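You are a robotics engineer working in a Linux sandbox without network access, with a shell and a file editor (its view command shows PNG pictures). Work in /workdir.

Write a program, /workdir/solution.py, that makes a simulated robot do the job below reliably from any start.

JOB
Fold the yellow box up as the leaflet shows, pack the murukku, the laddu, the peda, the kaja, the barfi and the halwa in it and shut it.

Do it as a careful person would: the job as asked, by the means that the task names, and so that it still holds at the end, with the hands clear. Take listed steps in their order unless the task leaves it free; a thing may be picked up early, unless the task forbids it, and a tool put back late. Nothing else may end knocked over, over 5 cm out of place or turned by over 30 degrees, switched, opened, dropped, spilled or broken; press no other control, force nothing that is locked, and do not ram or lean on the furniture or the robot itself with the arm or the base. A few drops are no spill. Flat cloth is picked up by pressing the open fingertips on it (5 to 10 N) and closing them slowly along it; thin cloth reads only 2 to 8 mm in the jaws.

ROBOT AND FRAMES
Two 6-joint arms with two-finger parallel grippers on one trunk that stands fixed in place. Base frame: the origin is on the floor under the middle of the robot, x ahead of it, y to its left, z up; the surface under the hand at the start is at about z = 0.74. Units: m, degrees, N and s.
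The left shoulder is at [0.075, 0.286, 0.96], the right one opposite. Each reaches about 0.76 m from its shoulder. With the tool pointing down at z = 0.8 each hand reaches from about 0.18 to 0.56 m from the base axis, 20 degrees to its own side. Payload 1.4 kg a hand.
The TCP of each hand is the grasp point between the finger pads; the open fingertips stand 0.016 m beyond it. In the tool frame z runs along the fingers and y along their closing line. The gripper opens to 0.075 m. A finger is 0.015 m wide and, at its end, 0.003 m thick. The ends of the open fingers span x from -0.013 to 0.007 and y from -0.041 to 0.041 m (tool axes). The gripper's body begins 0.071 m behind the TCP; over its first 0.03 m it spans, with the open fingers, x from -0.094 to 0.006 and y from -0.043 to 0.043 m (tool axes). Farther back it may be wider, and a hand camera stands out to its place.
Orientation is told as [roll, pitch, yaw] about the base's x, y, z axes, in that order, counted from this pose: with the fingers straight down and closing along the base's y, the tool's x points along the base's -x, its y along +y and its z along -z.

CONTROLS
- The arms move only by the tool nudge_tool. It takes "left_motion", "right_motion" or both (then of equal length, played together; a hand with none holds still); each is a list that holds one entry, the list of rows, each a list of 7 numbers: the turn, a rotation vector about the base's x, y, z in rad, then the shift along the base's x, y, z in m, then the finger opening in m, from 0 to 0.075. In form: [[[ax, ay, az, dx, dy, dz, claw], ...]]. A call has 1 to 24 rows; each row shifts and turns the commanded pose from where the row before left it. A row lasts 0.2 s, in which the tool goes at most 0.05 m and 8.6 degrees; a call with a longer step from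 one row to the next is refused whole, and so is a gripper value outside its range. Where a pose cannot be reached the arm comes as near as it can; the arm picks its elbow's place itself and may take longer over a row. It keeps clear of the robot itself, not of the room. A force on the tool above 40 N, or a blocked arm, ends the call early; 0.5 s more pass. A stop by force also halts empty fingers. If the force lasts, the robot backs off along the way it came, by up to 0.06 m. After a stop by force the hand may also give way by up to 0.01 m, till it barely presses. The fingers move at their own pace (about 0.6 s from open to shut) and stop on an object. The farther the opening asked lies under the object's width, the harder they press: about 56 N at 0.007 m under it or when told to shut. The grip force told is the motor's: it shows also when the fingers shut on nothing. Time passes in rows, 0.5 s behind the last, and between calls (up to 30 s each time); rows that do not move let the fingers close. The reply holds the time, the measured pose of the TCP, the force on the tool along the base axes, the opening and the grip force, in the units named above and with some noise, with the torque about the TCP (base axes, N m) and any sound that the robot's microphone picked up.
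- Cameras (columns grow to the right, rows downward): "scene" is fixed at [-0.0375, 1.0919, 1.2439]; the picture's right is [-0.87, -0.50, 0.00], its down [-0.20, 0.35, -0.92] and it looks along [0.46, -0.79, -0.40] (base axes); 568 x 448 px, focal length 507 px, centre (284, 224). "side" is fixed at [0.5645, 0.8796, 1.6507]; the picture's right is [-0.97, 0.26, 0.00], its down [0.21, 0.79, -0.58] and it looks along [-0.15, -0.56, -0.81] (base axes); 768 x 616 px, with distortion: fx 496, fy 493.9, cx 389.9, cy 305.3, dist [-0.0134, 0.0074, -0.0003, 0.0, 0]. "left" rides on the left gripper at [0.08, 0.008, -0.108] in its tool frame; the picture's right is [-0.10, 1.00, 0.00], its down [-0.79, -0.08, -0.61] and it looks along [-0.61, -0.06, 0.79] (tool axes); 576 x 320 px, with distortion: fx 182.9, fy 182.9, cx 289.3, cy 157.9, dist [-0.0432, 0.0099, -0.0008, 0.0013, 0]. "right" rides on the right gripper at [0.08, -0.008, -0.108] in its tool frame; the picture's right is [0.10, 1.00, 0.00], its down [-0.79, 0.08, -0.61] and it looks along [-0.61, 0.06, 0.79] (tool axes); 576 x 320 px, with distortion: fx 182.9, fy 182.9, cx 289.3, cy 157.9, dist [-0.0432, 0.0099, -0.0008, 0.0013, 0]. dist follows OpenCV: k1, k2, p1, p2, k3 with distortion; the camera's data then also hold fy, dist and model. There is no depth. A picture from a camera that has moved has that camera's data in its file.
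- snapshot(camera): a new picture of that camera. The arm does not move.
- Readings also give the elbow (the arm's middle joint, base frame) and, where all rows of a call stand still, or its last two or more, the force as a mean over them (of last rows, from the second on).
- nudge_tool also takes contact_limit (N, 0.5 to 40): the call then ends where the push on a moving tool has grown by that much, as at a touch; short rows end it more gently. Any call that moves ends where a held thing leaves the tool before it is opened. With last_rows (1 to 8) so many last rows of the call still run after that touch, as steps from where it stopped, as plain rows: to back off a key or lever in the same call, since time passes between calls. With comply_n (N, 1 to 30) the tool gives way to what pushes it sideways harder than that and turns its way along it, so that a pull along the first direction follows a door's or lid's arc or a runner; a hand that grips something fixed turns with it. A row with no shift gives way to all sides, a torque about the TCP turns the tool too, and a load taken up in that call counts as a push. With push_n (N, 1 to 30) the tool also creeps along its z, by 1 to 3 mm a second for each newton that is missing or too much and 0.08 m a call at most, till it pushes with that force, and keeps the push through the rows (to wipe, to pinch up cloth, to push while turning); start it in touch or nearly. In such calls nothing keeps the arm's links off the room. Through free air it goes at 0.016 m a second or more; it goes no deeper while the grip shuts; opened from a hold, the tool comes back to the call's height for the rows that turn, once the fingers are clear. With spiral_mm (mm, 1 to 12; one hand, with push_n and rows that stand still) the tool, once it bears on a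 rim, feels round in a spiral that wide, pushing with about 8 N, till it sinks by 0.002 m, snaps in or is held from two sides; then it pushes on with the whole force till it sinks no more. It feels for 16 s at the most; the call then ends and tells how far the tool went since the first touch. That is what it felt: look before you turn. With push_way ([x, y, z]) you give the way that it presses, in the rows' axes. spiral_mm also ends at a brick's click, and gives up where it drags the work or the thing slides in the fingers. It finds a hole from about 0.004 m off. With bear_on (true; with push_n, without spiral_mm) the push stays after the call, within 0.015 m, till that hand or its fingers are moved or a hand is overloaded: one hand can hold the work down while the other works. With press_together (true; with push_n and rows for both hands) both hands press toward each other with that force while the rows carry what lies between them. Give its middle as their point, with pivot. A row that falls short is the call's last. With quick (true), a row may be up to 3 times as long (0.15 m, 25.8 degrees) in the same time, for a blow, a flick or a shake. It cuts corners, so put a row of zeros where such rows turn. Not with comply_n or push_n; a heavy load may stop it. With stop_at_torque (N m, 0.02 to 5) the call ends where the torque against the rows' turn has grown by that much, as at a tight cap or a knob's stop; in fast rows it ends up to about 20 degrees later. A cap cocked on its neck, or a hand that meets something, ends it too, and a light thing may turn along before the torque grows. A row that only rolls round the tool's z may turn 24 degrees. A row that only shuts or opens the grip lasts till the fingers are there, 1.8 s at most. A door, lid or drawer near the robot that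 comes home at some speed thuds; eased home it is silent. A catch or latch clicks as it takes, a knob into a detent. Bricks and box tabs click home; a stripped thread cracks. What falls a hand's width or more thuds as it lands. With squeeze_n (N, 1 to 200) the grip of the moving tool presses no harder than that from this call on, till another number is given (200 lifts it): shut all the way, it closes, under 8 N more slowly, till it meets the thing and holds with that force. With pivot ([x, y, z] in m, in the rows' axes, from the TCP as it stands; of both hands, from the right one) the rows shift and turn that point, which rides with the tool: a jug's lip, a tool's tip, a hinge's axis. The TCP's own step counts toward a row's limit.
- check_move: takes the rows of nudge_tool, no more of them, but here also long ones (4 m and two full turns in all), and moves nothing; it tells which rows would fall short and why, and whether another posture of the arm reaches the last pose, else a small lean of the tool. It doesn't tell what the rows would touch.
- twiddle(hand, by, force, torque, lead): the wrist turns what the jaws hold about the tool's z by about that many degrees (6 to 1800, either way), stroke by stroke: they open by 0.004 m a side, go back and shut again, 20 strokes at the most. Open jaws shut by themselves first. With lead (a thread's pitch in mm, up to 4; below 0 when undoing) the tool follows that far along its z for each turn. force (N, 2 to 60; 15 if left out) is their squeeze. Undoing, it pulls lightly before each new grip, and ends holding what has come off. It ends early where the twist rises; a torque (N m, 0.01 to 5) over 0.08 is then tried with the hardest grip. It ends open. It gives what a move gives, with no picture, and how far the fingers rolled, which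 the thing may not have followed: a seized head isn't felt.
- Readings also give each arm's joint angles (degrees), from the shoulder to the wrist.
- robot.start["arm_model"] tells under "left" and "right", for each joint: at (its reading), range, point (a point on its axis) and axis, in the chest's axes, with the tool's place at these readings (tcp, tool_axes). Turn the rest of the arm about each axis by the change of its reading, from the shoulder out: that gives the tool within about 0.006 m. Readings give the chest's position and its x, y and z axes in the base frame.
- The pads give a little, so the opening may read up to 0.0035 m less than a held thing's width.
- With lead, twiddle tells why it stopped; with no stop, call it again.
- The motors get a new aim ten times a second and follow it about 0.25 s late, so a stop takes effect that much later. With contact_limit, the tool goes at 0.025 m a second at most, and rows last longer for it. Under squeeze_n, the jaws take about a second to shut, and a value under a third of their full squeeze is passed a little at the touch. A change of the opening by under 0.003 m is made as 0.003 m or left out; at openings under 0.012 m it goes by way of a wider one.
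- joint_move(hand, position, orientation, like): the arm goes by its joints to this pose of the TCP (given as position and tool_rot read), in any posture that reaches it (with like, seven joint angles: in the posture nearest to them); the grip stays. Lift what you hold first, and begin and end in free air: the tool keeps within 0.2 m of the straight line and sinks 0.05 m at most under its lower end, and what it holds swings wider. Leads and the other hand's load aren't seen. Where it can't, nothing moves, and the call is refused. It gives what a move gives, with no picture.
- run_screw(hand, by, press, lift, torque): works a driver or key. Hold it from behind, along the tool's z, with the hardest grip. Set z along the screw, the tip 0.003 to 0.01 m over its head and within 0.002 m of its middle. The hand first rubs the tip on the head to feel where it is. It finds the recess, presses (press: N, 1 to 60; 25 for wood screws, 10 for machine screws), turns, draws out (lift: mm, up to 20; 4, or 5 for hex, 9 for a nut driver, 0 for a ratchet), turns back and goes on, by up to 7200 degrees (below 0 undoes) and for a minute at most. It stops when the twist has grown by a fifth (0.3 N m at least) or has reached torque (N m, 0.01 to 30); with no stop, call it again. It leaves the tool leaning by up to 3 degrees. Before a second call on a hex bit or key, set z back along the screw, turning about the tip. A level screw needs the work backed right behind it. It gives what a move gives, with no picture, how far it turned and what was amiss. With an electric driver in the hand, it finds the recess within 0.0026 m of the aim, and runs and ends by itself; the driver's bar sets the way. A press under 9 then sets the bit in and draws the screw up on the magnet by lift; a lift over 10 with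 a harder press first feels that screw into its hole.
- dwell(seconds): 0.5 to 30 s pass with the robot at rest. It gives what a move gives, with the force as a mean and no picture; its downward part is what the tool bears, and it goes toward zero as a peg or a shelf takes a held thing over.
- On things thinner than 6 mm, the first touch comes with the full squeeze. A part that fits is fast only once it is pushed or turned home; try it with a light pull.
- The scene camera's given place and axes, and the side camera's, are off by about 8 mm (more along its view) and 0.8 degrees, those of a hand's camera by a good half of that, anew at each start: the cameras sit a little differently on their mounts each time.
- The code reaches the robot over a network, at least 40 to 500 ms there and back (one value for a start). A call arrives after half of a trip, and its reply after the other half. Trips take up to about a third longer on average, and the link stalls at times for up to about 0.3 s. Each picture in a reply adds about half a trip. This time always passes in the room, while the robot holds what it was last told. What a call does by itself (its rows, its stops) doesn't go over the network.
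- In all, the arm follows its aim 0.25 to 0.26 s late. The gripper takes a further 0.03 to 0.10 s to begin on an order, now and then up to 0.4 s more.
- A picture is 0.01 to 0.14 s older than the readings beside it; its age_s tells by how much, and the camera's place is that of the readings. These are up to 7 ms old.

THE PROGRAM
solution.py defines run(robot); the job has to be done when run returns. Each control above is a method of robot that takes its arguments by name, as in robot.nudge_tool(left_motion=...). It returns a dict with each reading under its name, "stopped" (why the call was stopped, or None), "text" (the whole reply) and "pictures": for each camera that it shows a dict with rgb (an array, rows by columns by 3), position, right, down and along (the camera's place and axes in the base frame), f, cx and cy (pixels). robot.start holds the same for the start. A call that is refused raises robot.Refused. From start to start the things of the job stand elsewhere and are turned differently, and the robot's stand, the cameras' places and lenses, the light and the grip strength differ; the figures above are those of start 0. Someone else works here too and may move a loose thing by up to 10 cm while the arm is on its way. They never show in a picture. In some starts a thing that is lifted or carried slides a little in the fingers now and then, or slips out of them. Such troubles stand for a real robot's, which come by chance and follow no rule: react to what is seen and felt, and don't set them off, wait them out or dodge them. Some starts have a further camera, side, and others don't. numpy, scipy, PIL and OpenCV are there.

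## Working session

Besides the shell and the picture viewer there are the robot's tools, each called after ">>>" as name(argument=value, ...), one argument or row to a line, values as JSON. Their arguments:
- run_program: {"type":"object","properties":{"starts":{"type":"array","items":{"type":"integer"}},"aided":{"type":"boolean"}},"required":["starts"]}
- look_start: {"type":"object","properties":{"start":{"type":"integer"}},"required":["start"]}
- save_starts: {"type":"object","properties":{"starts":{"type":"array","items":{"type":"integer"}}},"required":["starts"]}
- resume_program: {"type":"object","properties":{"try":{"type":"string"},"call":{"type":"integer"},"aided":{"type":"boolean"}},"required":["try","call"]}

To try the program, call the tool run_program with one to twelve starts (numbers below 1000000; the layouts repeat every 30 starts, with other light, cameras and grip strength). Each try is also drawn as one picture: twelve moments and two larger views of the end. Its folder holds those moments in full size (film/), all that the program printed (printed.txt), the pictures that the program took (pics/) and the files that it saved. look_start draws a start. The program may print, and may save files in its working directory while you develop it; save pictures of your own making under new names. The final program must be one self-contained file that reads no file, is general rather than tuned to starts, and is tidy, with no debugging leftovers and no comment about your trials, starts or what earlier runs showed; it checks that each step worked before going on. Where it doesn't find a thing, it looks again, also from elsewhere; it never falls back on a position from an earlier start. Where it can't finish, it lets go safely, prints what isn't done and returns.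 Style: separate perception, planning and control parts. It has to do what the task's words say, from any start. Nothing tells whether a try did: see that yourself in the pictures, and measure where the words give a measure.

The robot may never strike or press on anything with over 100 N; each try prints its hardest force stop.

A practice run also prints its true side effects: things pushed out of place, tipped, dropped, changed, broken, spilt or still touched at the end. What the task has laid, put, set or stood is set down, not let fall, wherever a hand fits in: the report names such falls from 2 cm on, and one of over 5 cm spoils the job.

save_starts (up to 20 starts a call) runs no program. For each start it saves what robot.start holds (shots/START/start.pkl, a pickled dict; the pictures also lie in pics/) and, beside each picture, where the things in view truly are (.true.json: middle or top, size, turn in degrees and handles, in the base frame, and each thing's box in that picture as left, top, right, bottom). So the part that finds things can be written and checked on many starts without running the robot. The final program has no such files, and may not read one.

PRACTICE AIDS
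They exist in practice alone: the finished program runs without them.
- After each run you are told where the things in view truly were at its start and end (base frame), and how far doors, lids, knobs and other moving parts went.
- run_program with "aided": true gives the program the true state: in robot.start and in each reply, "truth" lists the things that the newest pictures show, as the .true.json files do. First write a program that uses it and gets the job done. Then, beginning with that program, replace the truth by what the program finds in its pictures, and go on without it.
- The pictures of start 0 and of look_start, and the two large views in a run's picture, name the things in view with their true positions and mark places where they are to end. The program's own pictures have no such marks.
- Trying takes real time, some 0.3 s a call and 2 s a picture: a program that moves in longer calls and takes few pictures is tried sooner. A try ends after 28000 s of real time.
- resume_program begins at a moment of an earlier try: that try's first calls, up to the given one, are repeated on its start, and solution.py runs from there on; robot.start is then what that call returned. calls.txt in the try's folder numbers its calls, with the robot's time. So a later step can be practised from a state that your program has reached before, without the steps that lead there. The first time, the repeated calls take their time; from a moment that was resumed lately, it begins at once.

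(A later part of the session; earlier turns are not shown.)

```bash
cd /workdir; cat src/d_control.py | sed -n 1,420p
```

```text
# ======================================================================== control

FIRM, GENTLE = 45.0, 3.5    # N with which the jaws squeeze card and sweets


class Hand:
    """One arm: turns wanted true poses into rows of nudge_tool, making up for the joints' friction."""

    def __init__(self, name, start):
        chest = shift(*start["chest position"])
        chest[:3, :3] = Rotation.from_matrix(np.array(start["chest axes"], float).T).as_matrix()
        self.name, self.side = name, side_of(name)
        self.arm = Arm(start["arm_model"][name], chest)
        self.way = np.zeros(6)                                     # the way each joint last turned
        self.run = np.zeros(6)                                     # and how far it has come that way
        self.lags = []                                             # drag terms and lags seen in free air
        self.touches = [0.0]                                       # by how much the fingertips stood lower than thought
        self.read(start)
        self.arm.eye = inverse(self.arm.chain(self.q)[0]) @ told_pose(start["pictures"][name])
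        self.grip = float(np.clip(self.opening, 0.0, WIDE))
        self.restart()

    def restart(self):
        """Take the measured pose as the commanded one, as the robot does after a stop."""
        self.adrift = True
        self.aim = self.command = self.q                           # joint angles last wanted and commanded
        self.push = np.zeros(3)                                    # force last wanted
        self.sent = self.arm.chain(self.q)[0] @ shift(z=-TIP)      # pose last commanded
        self.rows = []

    def read(self, reply):
        tcp = shift(*reply[self.name + "_position"])
        tcp[:3, :3] = Rotation.from_euler("xyz", reply[self.name + "_tool_rot"], degrees=True).as_matrix()
        self.q = self.arm.angles(tcp @ DOWN @ shift(z=TIP))
        self.opening, self.joints = reply[self.name + "_grip_width"], reply[self.name + "_joint angles"]
        self.force = np.array(reply[self.name + "_force"], float)

    def pose(self):
        """Where the fingertips are, with the links bent by what the motors' lag says they push."""
        lag = self.command - self.q
        band = [self.arm.drag_terms(self.q, np.full(6, way), self.push) @ self.arm.drag for way in (-1.0, 1.0)]
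        torques = Arm.STIFFNESS * np.radians(lag - np.clip(lag, *band))
        return self.arm.pose(self.q - Arm.SAG * torques, self.way)

    def learn_drag(self):
        """After a move in free air, refit the friction to how far the joints trail."""
        terms = self.arm.drag_terms(self.q, self.way, self.push)
        self.lags += list(np.c_[terms, self.command - self.q - terms @ Arm.DRAG_MEAN][np.abs(self.run) > 2.0])
        if self.lags:
            terms, lags = np.array(self.lags)[:, :-1] * Arm.DRAG_SPREAD, np.clip(np.array(self.lags)[:, -1], -2.0, 2.0)
            self.arm.drag = Arm.DRAG_MEAN + Arm.DRAG_SPREAD * np.linalg.solve(terms.T @ terms + 0.1 * np.eye(13), terms.T @ lags)

    def learn_height(self, pose):
        """While the fingertips stand on something, at this pose's height, correct the height of the arm but not of its camera."""
        before = np.median(self.touches)
        self.touches += [np.clip(before + self.tip()[2] - pose[2, 3], -0.006, 0.006)] * 2
        self.arm.errors = self.arm.errors - (np.median(self.touches) - before) * np.isin(np.arange(17), (8, 13))
        note('touch', self.name[0], round(self.touches[-1] * 1000, 1), 'tilt', round(np.degrees(np.arccos(-pose[2, 2]))))  # DEV

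    def tip(self):
        return self.pose()[:3, 3]

    def holding(self):
        return self.grip == 0.0 and self.opening > 0.002

    def goal(self):
        return self.arm.pose(self.aim)

    def postures(self):
        return Postures(self.arm, self.aim, self.grip, self.push)

    def add_row(self, q, push):
        """Queue the row that takes the joints to q while the fingertips push with that force."""
        self.way = np.clip(self.way + (q - self.aim + 0.2 * self.arm.give(q, push - self.push)) / 0.06, -1.0, 1.0)
        self.run = np.where(self.run * self.way >= np.abs(self.run), self.run, 0.0) + q - self.aim
        self.command = np.clip(q + self.arm.drag_terms(q, self.way, push) @ self.arm.drag + self.arm.give(q, push),
                               self.arm.limits[:, 0] + 1.2, self.arm.limits[:, 1] - 1.2)
        tcp = self.arm.chain(self.command)[0] @ shift(z=-TIP)
        self.rows.append([*np.radians(turn_between(self.sent, tcp)), *(tcp - self.sent)[:3, 3], self.grip])
        self.aim, self.sent, self.push = q, tcp, push

    def to(self, pose=None, grip=None, force=np.zeros(3), step=0.03, rows=1):
        """Queue a straight move to a pose, during which the push changes evenly to the one given."""
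        poses = between(self.goal(), self.goal() if pose is None else pose, step)
        path = np.vstack([self.aim, self.aim if pose is None else self.arm.solve(poses)]).clip(*self.arm.limits.T)
        before, opening, count = self.push, self.grip, max(rows, len(poses))
        for part in np.arange(1, count + 1) / count:
            if grip is not None:
                self.grip = float(grip if pose is None else opening * (1.0 - part) + grip * part)
            q = np.array([np.interp(part, np.linspace(0.0, 1.0, len(path)), angles) for angles in path.T])
            self.add_row(q, before + (force - before) * part)
        return self

    def rise(self, height):
        return self.to(shift(z=height) @ self.goal(), step=0.015)

    def back_off(self):
        return self.to(self.goal() @ shift(z=-0.06), step=0.015)

    def parked(self):
        return shift(0.29, 0.38 * self.side, 0.95) @ leaning(15.0, 0.0, 20.0 * self.side)

    def swing(self, way):
        """Queue a move by the joints through these postures."""
        for q in way:
            count = max(np.abs(q - self.aim).max() / 7.0, norm((self.arm.pose(q) - self.goal())[:3, 3]) / 0.035)
            for step in np.linspace(self.aim, q, int(np.ceil(count - 0.01)) + 1)[1:]:
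                self.add_row(step, np.zeros(3))
        return self


class Rig:
    """The robot: both hands and their cameras."""

    def __init__(self, robot):
        self.robot = robot
        self.hands = [Hand(name, robot.start) for name in HANDS]

    def other(self, hand):
        return self.hands[hand is self.hands[0]]

    def view(self, hand, reply=None):
        picture = (reply or self.robot.snapshot(camera=hand.name))["pictures"][hand.name]
        return View(picture, hand.arm, hand.way, hand.opening, self.other(hand).postures().true)

    def views(self, reply=None):
        return [self.view(hand, reply) for hand in self.hands]

    def play(self, rest=1, squeeze=FIRM):
        """Run the queued rows of one or both hands together, followed by some rows at rest. Gives what was heard."""
        moving, heard = [hand for hand in self.hands if hand.rows], ""
        count = max(len(hand.rows) for hand in moving) + rest
        table = np.array([hand.rows + [[0.0] * 6 + [hand.grip]] * (count - len(hand.rows)) for hand in moving])
        splits = np.ceil(np.maximum(norm(table[..., :3]) / 0.148, norm(table[..., 3:6]) / 0.049).max(0) + 1e-9)
        table[..., :6] /= splits[:, None]
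        table = np.repeat(table, splits.astype(int), axis=1)
        for first in range(0, table.shape[1], 24):
            motions = {hand.name + "_motion": [part[first:first + 24].tolist()] for hand, part in zip(moving, table)}
            reply = self.robot.nudge_tool(**motions, squeeze_n=squeeze)
            heard += str(reply.get("heard") or "")
            for hand in self.hands:
                hand.rows = []
                hand.read(reply)
            short = [key for key in reply if "out of reach" in key]
            if reply["stopped"] or short:
                settled = self.robot.dwell(seconds=1.0)
                for hand in self.hands:
                    hand.read(settled)
                    if reply["stopped"] or hand.name in str(short) or first + 24 < table.shape[1]:
                        hand.restart()
                raise Failure(f"the move was stopped: {reply['stopped'] or reply[short[0]]}")
        return heard

    def anchor(self, hand):
        """Rows are steps from the commanded pose, so after a stop that pose has to be set anew."""
        orientation = Rotation.from_matrix((hand.sent @ DOWN)[:3, :3]).as_euler("xyz", degrees=True)
        with contextlib.suppress(self.robot.Refused):
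            reply = self.robot.joint_move(hand=hand.name, position=hand.sent[:3, 3].tolist(), orientation=orientation.tolist(), like=hand.joints)
            note('anchor', hand.name, reply['text'][:100].replace('\n', ' '))  # DEV
            hand.read(reply)
            hand.adrift = bool(reply["stopped"])

    def bring(self, goals, blocks, squeeze=FIRM):
        """Take the hands through free air to their poses."""
        for hand in self.hands:
            if hand.adrift:
                self.anchor(hand)
        for ways in plan_moves(self.hands, goals, blocks):
            for hand, way in ways.items():
                hand.swing(way).to(rows=1 if abs(hand.grip - hand.opening) < 0.005 else max(1, 5 - len(hand.rows)))
            self.play(0, squeeze)
            for hand in ways:
                hand.learn_drag()

    def retreat(self):
        """Stop pushing, let go and draw the hands back from the work."""
        for _ in range(3):
            for hand in self.hands:
                hand.to(hand.pose(), rows=2)
                if hand.opening > 0.001:
                    hand.to(grip=min(hand.opening + 0.02, WIDE), rows=3)
                if hand.tip()[2] < TABLE_Z + 0.2:
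                    hand.back_off()
            with contextlib.suppress(Failure):
                self.play()
                return


def follow(rig, hand, stroke, push, most, step):
    """Push a flap along a stroke, feeling out the force that it takes. Gives the index that was reached."""
    points = stroke.poses[:, :3, 3]
    along = np.r_[0.0, np.cumsum(norm(np.diff(points, axis=0)))]
    reached = aim = stalls = 0
    for _ in range(int(3 * along[-1] / step) + 6):
        if along[reached] > along[-1] - 0.003 or stalls > 1:
            break
        aim = np.clip(np.searchsorted(along, along[reached] + step), aim, len(points) - 1)
        hand.to(stroke.poses[aim], stroke.grips[aim], stroke.forces[aim] + push * stroke.ways[aim], rows=3)
        rig.tag = f'{aim}/{len(points) - 1} t{push:.1f}'  # DEV
        rig.play()
        off = norm(points - hand.tip())
        if off.min() > 0.025:
            break
        stalls = stalls + (push >= most) if along[off.argmin()] < along[reached] + 0.002 else 0
        reached = off.argmin()
        push = np.clip(push + 130.0 * (along[aim] - along[reached]), 0.0, most)
    return reached


def bent_to(box, name, hand):
    """The angle of a flap on whose outer face the shut fingers press."""
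    corners = apply(inverse(box.frame(name, 0.0)) @ hand.pose(), [(x, y, 0.0) for x in (-0.006, 0.006) for y in (-0.004, 0.004)])
    return (bearing(corners[:, 0], corners[:, 2]) + np.degrees(CARD / 2 / norm(corners[:, ::2]))).max()


def stand(rig, poses):
    """Set shut fingers down on the card or the table."""
    for hand, pose in poses.items():
        hand.to(shift(z=0.012) @ pose, rows=3).to(pose, rows=4).to(force=-7.0 * Z, rows=4)
    rig.play()
    for hand, pose in poses.items():
        hand.learn_height(pose)


def hold_down(rig, helper, pose):
    stand(rig, {helper: pose})
    helper.to(pose, force=-HOLD * Z, rows=3)
    rig.play(0)


def let_go(rig, helper):
    helper.to(force=-5.0 * Z, rows=2).to(rows=2).rise(0.06)
    rig.play()


def slide(rig, box, target, plan):
    stand(rig, {hand: first for hand, (first, _) in plan.items()})
    for (hand, (first, last)), move in itertools.product(plan.items(), between(box.pose, target, 0.008, 2.0) @ inverse(box.pose)):
        hand.to(move @ first, force=2.6 * unit((last - first)[:3, 3]) - 7.0 * Z)
    for _ in range(4):
        rig.play()
        short = {hand: (last[:3, 3] - hand.tip()) * [1, 1, 0] for hand, (_, last) in plan.items()}
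        if max(map(norm, short.values())) < 0.005:
            break
        for hand in plan:
            hand.to(force=hand.push + 150.0 * short[hand], rows=3)
    else:
        rig.play()
    for hand in plan:
        hand.to(force=-7.0 * Z, rows=3).to(rows=2).rise(0.07)
    rig.play()


def carry(rig, box, target, plan):
    """Squeeze the sides upright between both hands and move the box along the table."""
    for hand, (aside, touch, _, _) in plan.items():
        squeeze = 3.5 * unit((touch - aside)[:3, 3])
        hand.to(aside, step=0.015).to(touch, rows=4).to(force=squeeze, rows=3)
        for move in between(box.pose, target, 0.012, 3.0) @ inverse(box.pose):
            hand.to(move @ touch, force=squeeze)
    rig.play()
    for hand, (_, _, touch, aside) in plan.items():
        hand.to(touch, rows=3).to(aside, rows=3).rise(0.05)
    rig.play()


def pry(rig, hand, stroke):
    """Lift a flat flap by the friction on its edge, pushing as hard as the blank bears without sliding."""
    points, inward, push = stroke.poses[:, :3, 3], unit(stroke.forces[0]), norm(stroke.forces[0])
    ahead = (hand.tip() - points[0]) @ inward
    for pull in np.arange(-4.0, 18.0, 1.5):
        hand.to(force=push * inward + pull * Z, rows=3)
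        rig.tag = f'pry {pull:.1f} {push:.1f}'  # DEV
        rig.play()
        reached = norm(points - hand.tip()).argmin()
        before, ahead = ahead, (hand.tip() - points[reached]) @ inward
        if ahead > 0.025 or reached > 17:
            break
        push = min(push + np.interp(ahead - before, (0.0007, 0.003), (1.2, -1.5)), 20.0)
    return reached if ahead < 0.025 else 0


def crease_side(rig, box, name, hand, stroke, bend):
    """Press a side that leans far over down to this angle."""
    for push in np.arange(7.0, 24.0, 1.2):
        if bent_to(box, name, hand) > bend or hand.force[2] > 21.0:
            break
        hand.to(stroke.poses[-1], force=push * stroke.ways[-1], rows=2)
        rig.tag = f'{bent_to(box, name, hand):.0f} crease {push:.1f}'  # DEV
        rig.play()
    note('bent', round(bent_to(box, name, hand)), 'for', round(bend))  # DEV


def raise_side(rig, box, name, bend, plan):
    """Ratchet a side up by its edge, then bend it so far over that it springs back to upright."""
    (worker, path), (helper, (hold,)) = plan.items()
    stand(rig, {worker: path[0], helper: hold})
    box = box.at(shift(z=np.clip(worker.tip()[2] - path[0, 2, 3], -0.003, 0.003)) @ box.pose)
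    out, first = box.frame(name, 0.0)[:3, 0], max(0.0, box.angles[name] - 2.0)
    for _ in range(6):
        last = 24.0 + 3.0 * first if first < 17.0 else 125.0 if first < 55.0 else 150.0
        poses, _, forces, _ = stroke = side_stroke(box, name, path[0], first, last)
        down = -9.0 * Z * (first < 5.0)
        worker.to(shift(*(0.008 * out)) @ poses[0], force=down / 3, step=0.008, rows=3)
        worker.to(poses[0], force=forces[0] / 2 + down / 4, rows=3).to(rows=2).to(force=forces[0] / 4 + down, rows=3)
        helper.to(hold, force=-PIN * Z, rows=len(worker.rows)).to(force=forces[0] * [-0.7, -0.7, 0.0] - PIN * Z, rows=4)
        worker.to(force=forces[0] + down, rows=4)
        rig.play()
        if first < 3.0:
            reached = pry(rig, worker, stroke)
        else:
            reached = follow(rig, worker, stroke, *((6.0, 9.0, 0.011) if last < 90.0 else (5.0, 7.0, 0.014)))
        if first + reached > 128.0:
            crease_side(rig, box, name, worker, stroke, bend)
        for k in range(reached, max(0, int(80.0 - first)), -14):
            worker.to(poses[k])
        worker.to(placed(poses[0], [*(poses[0, :2, 3] + 0.016 * out[:2]), max(worker.goal()[2, 3], worker.tip()[2])]), rows=5)
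        helper.to(force=-HOLD * Z, rows=4)
        rig.play()
        if not first + 3.0 < sprung(first + reached) < 69.0:
            break
        first = sprung(first + reached)
    worker.rise(0.04)
    let_go(rig, helper)


def fold_ear(rig, box, name, last, plan):
    (worker, path), (helper, (hold,)) = plan.items()
    hold_down(rig, helper, hold)
    worker.to(path[0], step=0.012)
    reached = follow(rig, worker, ear_stroke(box, name, path[0], last), 1.5, 4.0, 0.022)
    for k in np.linspace(reached, max(0, reached - 20), 5).astype(int):
        worker.to(path[k])
    worker.rise(0.065)
    rig.play()
    let_go(rig, helper)


def tip_over(rig, plan):
    (hand, path), = plan.items()
    hand.to(path[0], step=0.012).to(rows=1).to(grip=0.0, rows=5).to(force=-6.0 * Z, rows=2)
    for pose in path[1:]:
        hand.to(pose, force=-6.0 * Z, rows=2)
    rig.play(squeeze=25.0)
    for pose in path[-2::-1]:
        hand.to(pose, force=-4.0 * Z)
    hand.to(rows=3).to(grip=0.034, rows=3).back_off()
    rig.play(squeeze=25.0)


def roll_front(rig, box, plan):
    """Raise the front wall by its free edge, roll that over the ears and pinch it home. Tells whether it clicked."""
    (worker, path), (helper, (hold,)) = plan.items()
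    depth = min(0.108 * np.sin(np.radians(box.angles["front wall"])), 0.016)
    poses, _, forces, grips = stroke = front_stroke(box, path[0], front_keys(box), depth)
    aside = shift(*(-0.012 * box.pose[:3, 0])) @ poses[0]
    hold_down(rig, helper, hold)
    worker.to(aside, grips[0], step=0.01).to(rows=1).to(poses[0], force=forces[0] / 2, rows=2).to(force=forces[0], rows=3)
    helper.to(force=forces[0] * [-0.4, -0.4, 0.0] - HOLD * Z, rows=len(worker.rows))
    rig.play()
    reached = follow(rig, worker, stroke, 2.0, 4.5, 0.015)
    latched = reached > len(poses) - 25 and pinch_home(rig, box, worker)
    if reached > len(poses) - 25:
        worker.to(grip=0.06, rows=4).rise(0.07)
    else:
        for k in range(reached, -1, -15):
            worker.to(poses[k], grips[k])
        worker.to(aside).rise(0.04)
    helper.to(force=-HOLD * Z, rows=4)
    rig.play()
    let_go(rig, helper)
    return latched


def pinch_home(rig, box, hand):
    """Squeeze the two walls together and rock them, which lifts the tabs over the floor into their slots."""
    upright = inverse(box.pose) @ hand.goal()

    def at(u, lean):
        return box.pose @ placed(turn(-Y, lean) @ upright, [u, upright[1, 3], 0.011])

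    hand.to(at(-0.077, 0.0), 0.03, -4.0 * Z, rows=4).to(force=-4.0 * Z, rows=2).to(at(-0.081, 0.0), 0.0, -2.0 * Z, rows=5)
    heard = rig.play(3, 16.0)
    for ahead, squeeze in ((8.0, 50.0), (12.0, 60.0)):
        for u, lean, force in ((-0.081, ahead, 30.0), (-0.083, 0.0, squeeze), (-0.083, -6.0, squeeze)):
            hand.to(at(u, lean), rows=5)
            heard += rig.play(2, force)
        if heard.count("click") > 1:
            break
    hand.to(at(-0.083, 0.0), rows=2).to(grip=0.016, rows=3)
    return heard.count("click") > 1


def lift_lid(rig, box, plan, blocks):
    """Draw the box to its pose, tilt it, put a finger under a wing and swing the lid up with the back wall."""
    (worker, path), (helper, (pinch, flat, raised)) = plan.items()
    helper.to(pinch, step=0.012).to(rows=1).to(grip=0.0, rows=6).to(flat, step=0.015).to(raised, rows=5)
    rig.play()
    rig.bring({worker: path[0]}, blocks)
    worker.to(path[1], step=0.012)
    rig.play()
    helper.to(tilted(box.pose, -3.0) @ inverse(box.pose) @ flat, force=-3.0 * Z, rows=6)
    rig.play()
    stroke = lid_stroke(box, path[1], worker.side, np.arange(23.0, 133.5))
    for k in range(follow(rig, worker, stroke, 2.5, 4.0, 0.045), 10, -8):
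        worker.to(stroke.poses[k])
    worker.back_off()
    rig.play()
    helper.to(flat, rows=4).to(grip=0.04, rows=3).back_off()
    rig.play()


def bite(rig, plan):
    for part in (range(1, 2), range(2, 4), range(4, 8), range(8, 12)):
        for (hand, path), k in itertools.product(plan.items(), part):
            hand.to(path[k], BITE[k], rows=4)
        rig.play(2, 35.0)


def crease_tuck(rig, plan):
```

```bash
cd /workdir; cat src/d_control.py | sed -n 420,480p; cat tools/lg.sh; R=059 tools/lg.sh 0 0 60 220
```

```text
def crease_tuck(rig, plan):
    (worker, path), (helper, (_, pinch)) = plan.items()
    helper.to(pinch, step=0.012).to(rows=1).to(grip=0.0, rows=6)
    rig.play()
    bite(rig, {worker: path})
    helper.to(grip=0.04, rows=3).back_off()
    rig.play()


def pick(rig, hand, path):
    above, near, take = path
    hand.to(near).to(take, step=0.008).to(rows=1).to(grip=0.0, rows=2)
    rig.play(squeeze=GENTLE)
    hand.to(above, step=0.015)
    rig.play(squeeze=GENTLE)


def put(rig, hand, path):
    above, near, place = path
    hand.to(near, step=0.018).to(shift(z=-0.001) @ place, step=0.008)
    rig.play(squeeze=GENTLE)
    hand.to(grip=min(hand.opening + 0.012, WIDE), rows=2).to(above, step=0.015)
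    rig.play(squeeze=GENTLE)


def lower_lid(rig, box, plan):
    """Squeeze the wings in between two fingertips and swing the lid down until they stick inside the sides."""
    strokes, squeeze = {hand: wing_stroke(box, hand.side, 0.0, 0.0)[0] for hand in plan}, 5.5
    for part in ([0, 1], [2], [3], [3], [4, 5, 6, 7], [8, 9, 10], [11, 12, 13], [14, 15], [16, 17, 18]):
        for (hand, path), k in itertools.product(plan.items(), part):
            hand.to(path[k], force=strokes[hand].forces[k] + squeeze * strokes[hand].ways[k], rows=3)
        rig.tag = f'{part[-1]} s{squeeze:.1f}'  # DEV
        rig.play()
        if part[-1] > 2:
            short = sum(strokes[hand].ways[-1] @ (path[part[-1], :3, 3] - hand.tip()) for hand, path in plan.items())
            squeeze = np.clip(squeeze + 120.0 * short, 3.0, 9.0)
    for hand, path in plan.items():
        hand.to(rows=4).to(shift(*(-0.025 * strokes[hand].ways[-1])) @ path[-1], rows=3).rise(0.05)
    rig.play()


def tuck_in(rig, box, plan):
    (worker, path), (helper, (behind, stop)) = plan.items()
    helper.to(behind, step=0.015).to(stop, rows=3)
    rig.play()
    for pose, (*_, push, press) in zip(path[1:], TUCK[1:]):
        worker.to(pose, force=push * box.pose[:3, 0] - press * Z, rows=3)
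        helper.to(force=-0.8 * push * box.pose[:3, 0], rows=3)
        rig.play()
    for press in (10.0, HOLD):
        worker.to(force=-press * Z, rows=3)
        helper.to(force=-0.2 * press * box.pose[:3, 0], rows=3)
        rig.play()
    helper.to(rows=2).to(behind, rows=2).rise(0.06)
    worker.to(force=-HOLD * Z, rows=3).to(rows=3).rise(0.06)
    rig.play()


#!/bin/bash
# lg.sh START [from] [to] [width] : newest log of a start without idle lines (R=049 picks a run; Q=1 drops follow steps' routine lines)
cd /workdir; d=$(ls -d runs/${R}*_start$1 | tail -1)
awk -v a=${2:-0} -v b=${3:-9999} '/^#/{n=substr($1,2)+0} n>=a&&n<=b' $d/log.txt | grep -v -E "^#[0-9]+ (bring|let_go|stand) .*\| *$|^PLAN (anchor|touch)|^#[0-9]+ glance${Q:+|^#[0-9]+ ([0-9]|slide|stand|let_go|carry|fold_ear|bring|raise_side|pick|put|bite|tip_over)}" | sed 's/ | *$//; s/-0,/0,/g' | cut -c1-${4:-150}
#3 bring l 320,240,960 e 0,1,0 F 2,0,0 | 322,145,-6 
PLAN survey 16 0.96 [0.5, 0.4]
LOOK box 317,144,-6 gauge -4.9,-0.7,0.4 tray 428,-142,0 0,0
#31 DONE find t=52 real=56 cpu=10
PLAN raise the right side r0:0.54 l56:0.96 gap 26
PLAN slide the box l0:1.00 r0:1.00 gap 110
#37 slide l 57,114,3 e 1,-2,0 F -4,1,5 r 81,-125,3 e -2,-2,0 F -5,0,6 | 363,133,-2 
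#38 slide l 57,114,73 e 2,-2,1 F 0,1,1 r 81,-125,73 e 1,1,1 F 0,1,-1
#42 LOOK 288/298 358,133,-1 e 0,0,0 
PLAN raise the right side r3:-0.06 l203:0.93 gap 25
#48 raise_side l 0,25,5 e -2,1,-1 F 0,11,16 r -30,-152,2 e -3,2,0 F 0,-13,2 | 363,134,-2 
#49 pry -4.0 12.0 r -30,-152,2 e -3,2,0 F 1,-13,0
#50 pry -2.5 13.2 r -30,-152,2 e -3,2,0 F 0,-13,-1
#51 pry -1.0 14.4 r -30,-152,2 e -4,2,1 F 0,-15,-2 | rs=1 
#52 pry 0.5 15.6 r -30,-152,2 e -4,2,2 F -1,-15,-3 | rs=2 
#53 pry 2.0 16.8 r -30,-152,2 e -5,1,2 F -1,-17,-1 | rs=3 
#55 STOP pry 3.5 18.0 the move was stopped: stopped in row 4 (right hand): the arm was blocked (hand on something outside); the commanded pose is now the measured one | 364,135,-2 rs=1
#55 FAIL the move was stopped: stopped in row 4 (right hand): the arm was blocked (hand on something outside); the commanded pose
#56 retreat l -17,41,62 e 0,-3,0 F 0,-1,-1 r -46,-149,64 e 3,5,2 F 0,0,-2
```

```bash
cd /workdir; cat src/a_base.py
```

```text
"""Fold the yellow snack box, pack the six sweets into it and shut it."""
import collections
import contextlib
import copy
import functools
import itertools

import cv2
import numpy as np
from scipy.ndimage import map_coordinates
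from scipy.optimize import linear_sum_assignment
from scipy.spatial.distance import cdist
from scipy.spatial.transform import Rotation

# ======================================================================== geometry and models
# Poses are 4 x 4 matrices, lengths are in m and angles in degrees. Leading axes hold batches.

X, Y, Z = np.eye(3)
HANDS = ("left", "right")
TABLE_Z = 0.74
WIDE = 0.075        # largest finger opening
TIP = 0.016         # from the TCP to the fingertips


def norm(v):
    return np.linalg.norm(v, axis=-1)


def unit(v):
    return np.asarray(v, float) / np.maximum(norm(v), 1e-12)[..., None]


def cross(a, b):
    a, b = np.asarray(a), np.asarray(b)
    return a[..., [1, 2, 0]] * b[..., [2, 0, 1]] - a[..., [2, 0, 1]] * b[..., [1, 2, 0]]


def wrap(angle, period=360.0):
    return (angle + period / 2) % period - period / 2


def bearing(x, y):
    return np.degrees(np.arctan2(y, x))


def shift(x=0.0, y=0.0, z=0.0):
    offset = np.stack(np.broadcast_arrays(x, y, z), -1)
    pose = np.tile(np.eye(4), offset.shape[:-1] + (1, 1))
    pose[..., :3, 3] = offset
    return pose


def turn(axis, angle):
    spin = np.zeros((4, 4))
    spin[:3, :3] = cross(np.eye(3), unit(axis))
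    angle = np.radians(angle)[..., None, None]
    return np.eye(4) + np.sin(angle) * spin + (1 - np.cos(angle)) * (spin @ spin)


def turn_by(vector):
    return turn(vector, norm(vector))


def turn_between(first, second):
    """Rotation vector (degrees, base axes) that takes the first pose's axes to the second's."""
    return Rotation.from_matrix(second[:3, :3] @ first[:3, :3].T).as_rotvec(degrees=True)


def inverse(pose):
    return np.linalg.inv(pose)


def apply(pose, points):
    """One point, or rows of points, carried by a pose."""
    points = np.asarray(points, float)
    offset = pose[..., :3, 3] if points.ndim == 1 else pose[..., None, :3, 3]
    return points @ np.swapaxes(pose[..., :3, :3], -1, -2) + offset


def placed(axes, points):
    """Poses with these axes at these points."""
    poses = axes + 0.0 * np.asarray(points)[..., :1, None]
    poses[..., :3, 3] = points
    return poses


def grid(*values):
    return [np.array(column, float) for column in zip(*itertools.product(*values))]


def between(first, second, step=0.03, angle=6.0):
    """Even steps from the first pose (left out) to the second."""
    way, spin = second[:3, 3] - first[:3, 3], turn_between(first, second)
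    count = int(np.ceil(max(1.0, norm(way) / step, norm(spin) / angle)))
    parts = np.arange(1, count + 1) / count
    poses = turn(spin, parts * norm(spin)) @ first
    poses[:, :3, 3] = first[:3, 3] + parts[:, None] * way
    return poses


DOWN = turn(Y, 180.0)   # the tool with its fingers straight down


class Arm:
    """Kinematics of one arm. Its poses are those of the point between the fingertips, in tool axes."""

    JOINTS = [0, 1, 3, 4, 5, 6]
    NEUTRAL = np.array([0.0, 0.0, 90.0, 0.0, 90.0, 0.0])       # upper arm upright, the rest straight ahead
    SAG = np.array([0.0, 0.05, 0.0, 0.56, 0.6, 0.0])           # degrees that a link bends per N m
    PLAY = np.array([0.17, 0.07, 0.0, 0.03, 0.09, 0.07])       # degrees that a link trails its motor
    STIFFNESS = np.array([80.0, 85.0, 85.0, 14.0, 12.0, 10.0])  # N m per rad
    WEIGHTS = np.array([0.0, 12.7, 8.8, 4.4, 3.4, 5.4])        # N
    # Errors: joint zeros (6), shift and tilt of the base (3 + 2), shift and turn of the camera (3 + 3).
    ERROR_MEAN = np.r_[np.zeros(10), -0.5, np.zeros(6)]
    ERROR_SPREAD = np.r_[0.3, 0.5, 0.5, 3.0, 0.6, 2.5, 0.010, 0.005, 0.005, 0.4, 0.4, [0.005] * 3, [0.35] * 3]
    # Drag: friction at no load (6, degrees), friction per load (6), share of the weight that no motor bears (1).
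    DRAG_MEAN = np.r_[0.25, 0.5, 0.5, 0.6, 0.75, 0.8, [0.18] * 6, 0.05]
    DRAG_SPREAD = np.r_[[0.2] * 6, [0.06] * 6, 0.06]

    def __init__(self, description, chest):
        self.limits = np.array(description["range"], float)[self.JOINTS]
        self.zero = np.array(description["at"], float)[self.JOINTS]
        self.points = apply(chest, np.array(description["point"], float)[self.JOINTS])
        self.axes = unit(np.array(description["axis"], float)[self.JOINTS] @ chest[:3, :3].T)
        tool = shift(*description["tcp"])
        tool[:3, :3] = Rotation.from_matrix(np.array(description["tool_axes"], float).T).as_matrix()
        self.tool = chest @ tool @ shift(z=TIP)
        self.tool, self.axes, self.points = self.chain(self.NEUTRAL)[:3]
        self.zero = self.NEUTRAL
        self.errors, self.drag = self.ERROR_MEAN, self.DRAG_MEAN
        self.eye = np.eye(4)                                       # the camera's pose in the tool

    def chain(self, q):
        """The tool's pose, the joints' axes and points on them, and each link's motion from neutral."""
        link, links = np.eye(4), []
        for joint, (axis, point) in enumerate(zip(self.axes, self.points)):
            motion = turn(axis, q[..., joint] - self.zero[joint])
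            motion[..., :3, 3] = point - motion[..., :3, :3] @ point
            link = link @ motion
            links.append(link)
        links = np.stack(links, -3)
        axes = (links[..., :3, :3] @ self.axes[..., None])[..., 0]
        points = (links[..., :3, :3] @ self.points[..., None])[..., 0] + links[..., :3, 3]
        return link @ self.tool, axes, points, links

    def unchain(self, pose):
        """Joint angles for a pose, elbow up. Beyond the arm's reach the elbow's angle passes its limit."""
        base, shoulder, elbow, bend = self.points[:4]
        wrist = np.array([self.points[4, 0], *self.points[5, 1:]])
        motion = pose @ inverse(self.tool)
        reach = apply(motion, wrist) - base
        swing = bearing(reach[..., 0], reach[..., 1])
        hand = turn(Z, -swing) @ motion
        pitch = bearing(hand[..., 0, 0], -hand[..., 2, 0])
        yaw = np.degrees(np.arcsin(np.clip(hand[..., 1, 0], -1.0, 1.0)))
        roll = bearing(hand[..., 1, 1], -hand[..., 1, 2])
        first, upper, fore, last = (v[0] - 1j * v[2] for v in (shoulder - base, elbow - shoulder, bend - elbow, wrist - bend))
        span = norm(reach[..., :2]) - 1j * reach[..., 2] - first - last * np.exp(1j * np.radians(pitch))
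        cosine = (abs(span) ** 2 - abs(upper) ** 2 - abs(fore) ** 2) / (2 * abs(upper) * abs(fore))
        knee = np.arccos(np.clip(cosine, -1.0, 1.0)) - np.angle(fore / upper)
        lift = np.degrees(np.angle(span / (upper + fore * np.exp(1j * knee))))
        knee = np.degrees(knee)
        angles = np.stack([swing, lift, knee, wrap(pitch - lift - knee), yaw, roll], -1)
        return self.NEUTRAL + angles * np.sign(self.axes.sum(1))

    def angles(self, pose):
        """Like unchain, without what the small skews of the axes leave over."""
        q = self.unchain(pose)
        return q + wrap(q - self.unchain(self.chain(q)[0]))

    def load(self, q):
        """The torque of the arm's own weight on each joint."""
        pose, axes, points = self.chain(q)[:3]
        centres = np.concatenate([(points[..., :3, :] + points[..., 1:4, :]) / 2, points[..., 4:, :],
                                  apply(pose, [[-0.044, 0.0, -0.101]])], -2)
        beyond = np.triu(np.ones((6, 6))) * self.WEIGHTS
        return (axes * cross(beyond @ centres - beyond.sum(1)[:, None] * points, -Z)).sum(-1)

    def torques(self, q, force):
        pose, axes, points = self.chain(q)[:3]
        return (cross(axes, pose[..., None, :3, 3] - points) * np.asarray(force)[..., None, :]).sum(-1)

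    def give(self, q, force):
        """How far the command has to lie beyond q for the fingertips to push with this force."""
        torques = self.torques(q, force)
        return np.degrees(torques / self.STIFFNESS) + self.SAG * torques

    def drag_terms(self, q, way, force):
        """How far each joint trails its command, per unit of each of the figures in DRAG_MEAN."""
        load, degrees = self.load(q), np.degrees(1.0 / self.STIFFNESS)
        return np.c_[np.diag(way), np.diag(way * np.abs(load - self.torques(q, force)) * degrees), -load * degrees]

    def mount(self, errors):
        return shift(*(self.points[0] + errors[6:9])) @ turn_by([*errors[9:11], 0.0]) @ shift(*-self.points[0])

    def pose(self, q, way=0.0, errors=None):
        """The true pose when the motors read q, having last turned that way."""
        errors = self.errors if errors is None else errors
        return self.mount(errors) @ self.chain(q + errors[:6] + self.SAG * self.load(q) - self.PLAY * way)[0]

    def camera(self, q, way=0.0, errors=None):
        """The true pose of the hand's camera."""
        errors = self.errors if errors is None else errors
        return self.pose(q, way, errors) @ placed(turn_by(errors[14:]) @ self.eye, self.eye[:3, 3] + errors[11:14])

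    def solve(self, pose):
        """What the motors read when the tool truly has this pose."""
        q = self.angles(inverse(self.mount(self.errors)) @ pose) - self.errors[:6]
        return q - self.SAG * self.load(q)

    def room(self, q):
        """Degrees left to the nearest joint limit."""
        return np.minimum(q - self.limits[:, 0], self.limits[:, 1] - q).min(-1)


CARD = 0.003        # thickness of the card


def side_of(name):
    return 1 if name.startswith("left") else -1


def mirrored(half):
    return half + [(r, -t) for r, t in half[::-1]]


def pattern():
    """The blank in mm. For each panel: its parent, its hinge's place, the way it points, and its outline.

    The box's x runs from the front wall to the lid. A panel's own x runs out from its hinge, its y along
    the hinge and its z out of its inner face.
    """
    panels = {
        "floor": (None, 0.0, 0.0, 0, mirrored([(-85.0, -95.0), (85.0, -95.0)])),
        "front wall": ("floor", -86.6, 0.0, 180, mirrored([(0.0, -96.0), (50.9, -96.0)])),
        "wall top": ("front wall", -137.5, 0.0, 180, mirrored([(0.0, -94.2), (6.8, -94.2)])),
        "inner wall": ("wall top", -144.3, 0.0, 180, mirrored(
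            [(0.0, -94.2), (50.0, -91.5), (50.0, -72.0), (52.9, -71.0), (52.9, -37.0), (50.0, -36.0)])),
        "back wall": ("floor", 86.8, 0.0, 0, mirrored([(0.0, -96.0), (50.7, -96.0)])),
        "lid": ("back wall", 137.5, 0.0, 0, mirrored([(0.0, -92.2), (164.5, -92.2)])),
        "tuck flap": ("lid", 302.0, 0.0, 0, mirrored([(0.0, -87.7), (43.0, -75.7)])),
    }
    ear = [(0.0, 3.0), (60.0, 3.0), (60.0, 39.5), (40.5, 49.8), (0.0, 49.8)]
    wing = [(0.0, 7.2), (1.8, 7.2), (16.3, 14.0), (32.3, 32.5), (43.1, 55.5), (43.1, 141.5), (0.0, 158.2)]
    for name, side in (("left", 1), ("right", -1)):
        panels[name + " side"] = ("floor", 0.0, side * 96.5, side * 90, mirrored([(0.0, -85.0), (51.5, -85.0)]))
        panels[name + " front ear"] = (name + " side", -83.0, side * 96.5, 180, [(r, -side * t) for r, t in ear])
        panels[name + " back ear"] = (name + " side", 83.0, side * 96.5, 0, [(r, side * t) for r, t in ear])
        panels[name + " wing"] = ("lid", 137.5, side * 92.2, side * 90, [(r, -side * t) for r, t in wing])
    return panels


def edge_samples(step=7.0):
    """Points along the flaps' outlines: the panel's number, the place and the way out of the panel."""
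    samples = []
    for number, (*_, outline) in list(enumerate(pattern().values()))[1:]:
        outline = np.array(outline)
        for start, end in zip(outline, np.roll(outline, -1, 0)):
            out, count = unit((end - start)[::-1] * [1, -1]), int(norm(end - start) / step)
            out *= np.sign(out @ (start - outline.mean(0)))
            samples += [(number, *(start + (end - start) * (k + 0.5) / count) / 1000, *out) for k in range(count)]
    return np.array(samples)


class Box:
    """The box as a tree of flat panels: where it lies and how far each hinge is folded."""

    PANELS = list(pattern())
    PARENT = {name: panel[0] for name, panel in pattern().items()}
    FLAT = {name: shift(u / 1000, v / 1000, CARD / 2) @ turn(Z, way) for name, (_, u, v, way, _) in pattern().items()}
    OUTLINE = {name: np.array(panel[4]) / 1000 for name, panel in pattern().items()}
    SAMPLES = edge_samples()
    OWNERS = SAMPLES[:, 0].astype(int)

    def __init__(self, pose, angles=None):
        self.pose = pose
        self.angles = dict.fromkeys(self.PANELS, 0.0) | (angles or {})

    def folded(self, angles):
        return Box(self.pose, self.angles | angles)

    def at(self, pose):
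        return Box(pose, self.angles)

    @classmethod
    def hangs_on(cls, name, hinges):
        return name is not None and (name in hinges or cls.hangs_on(cls.PARENT[name], hinges))

    @classmethod
    def moved_by(cls, hinges):
        """Which of the edge samples these hinges move."""
        return np.array([cls.hangs_on(name, hinges) for name in cls.PANELS])[cls.OWNERS]

    def frame(self, name, angle=None):
        """A panel's pose, if need be at other angles of its own hinge."""
        parent = self.PARENT[name]
        if parent is None:
            return self.pose @ self.FLAT[name]
        angle = self.angles[name] if angle is None else angle
        return self.frame(parent) @ (inverse(self.FLAT[parent]) @ self.FLAT[name]) @ turn(-Y, angle)

    def frames(self):
        return np.stack(np.broadcast_arrays(*map(self.frame, self.PANELS)), -3)

    def edges(self, chosen=slice(None)):
        """The edge samples' places, their ways out of their panels, and the panels' normals."""
        frames, (_, r, t, out_r, out_t) = self.frames()[..., self.OWNERS[chosen], :3, :], self.SAMPLES[chosen].T[..., None]
        return frames[..., 3] + r * frames[..., 0] + t * frames[..., 1], out_r * frames[..., 0] + out_t * frames[..., 1], frames[..., 2]

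    def corners(self, name):
        return apply(self.frame(name), np.pad(self.OUTLINE[name], ((0, 0), (0, 1))))


# Length, width and height of the sweets, in the order of packing.
SWEETS = {"murukku": (0.050, 0.050, 0.017), "laddu": (0.037, 0.037, 0.034), "peda": (0.042, 0.042, 0.018),
          "kaja": (0.038, 0.029, 0.019), "barfi": (0.040, 0.040, 0.018), "halwa": (0.044, 0.030, 0.020)}
ROUND = ("murukku", "laddu", "peda")
TRAY = np.array([0.28, 0.20, 0.014])
TRAY_Z = TABLE_Z + 0.004    # the tray's floor
```

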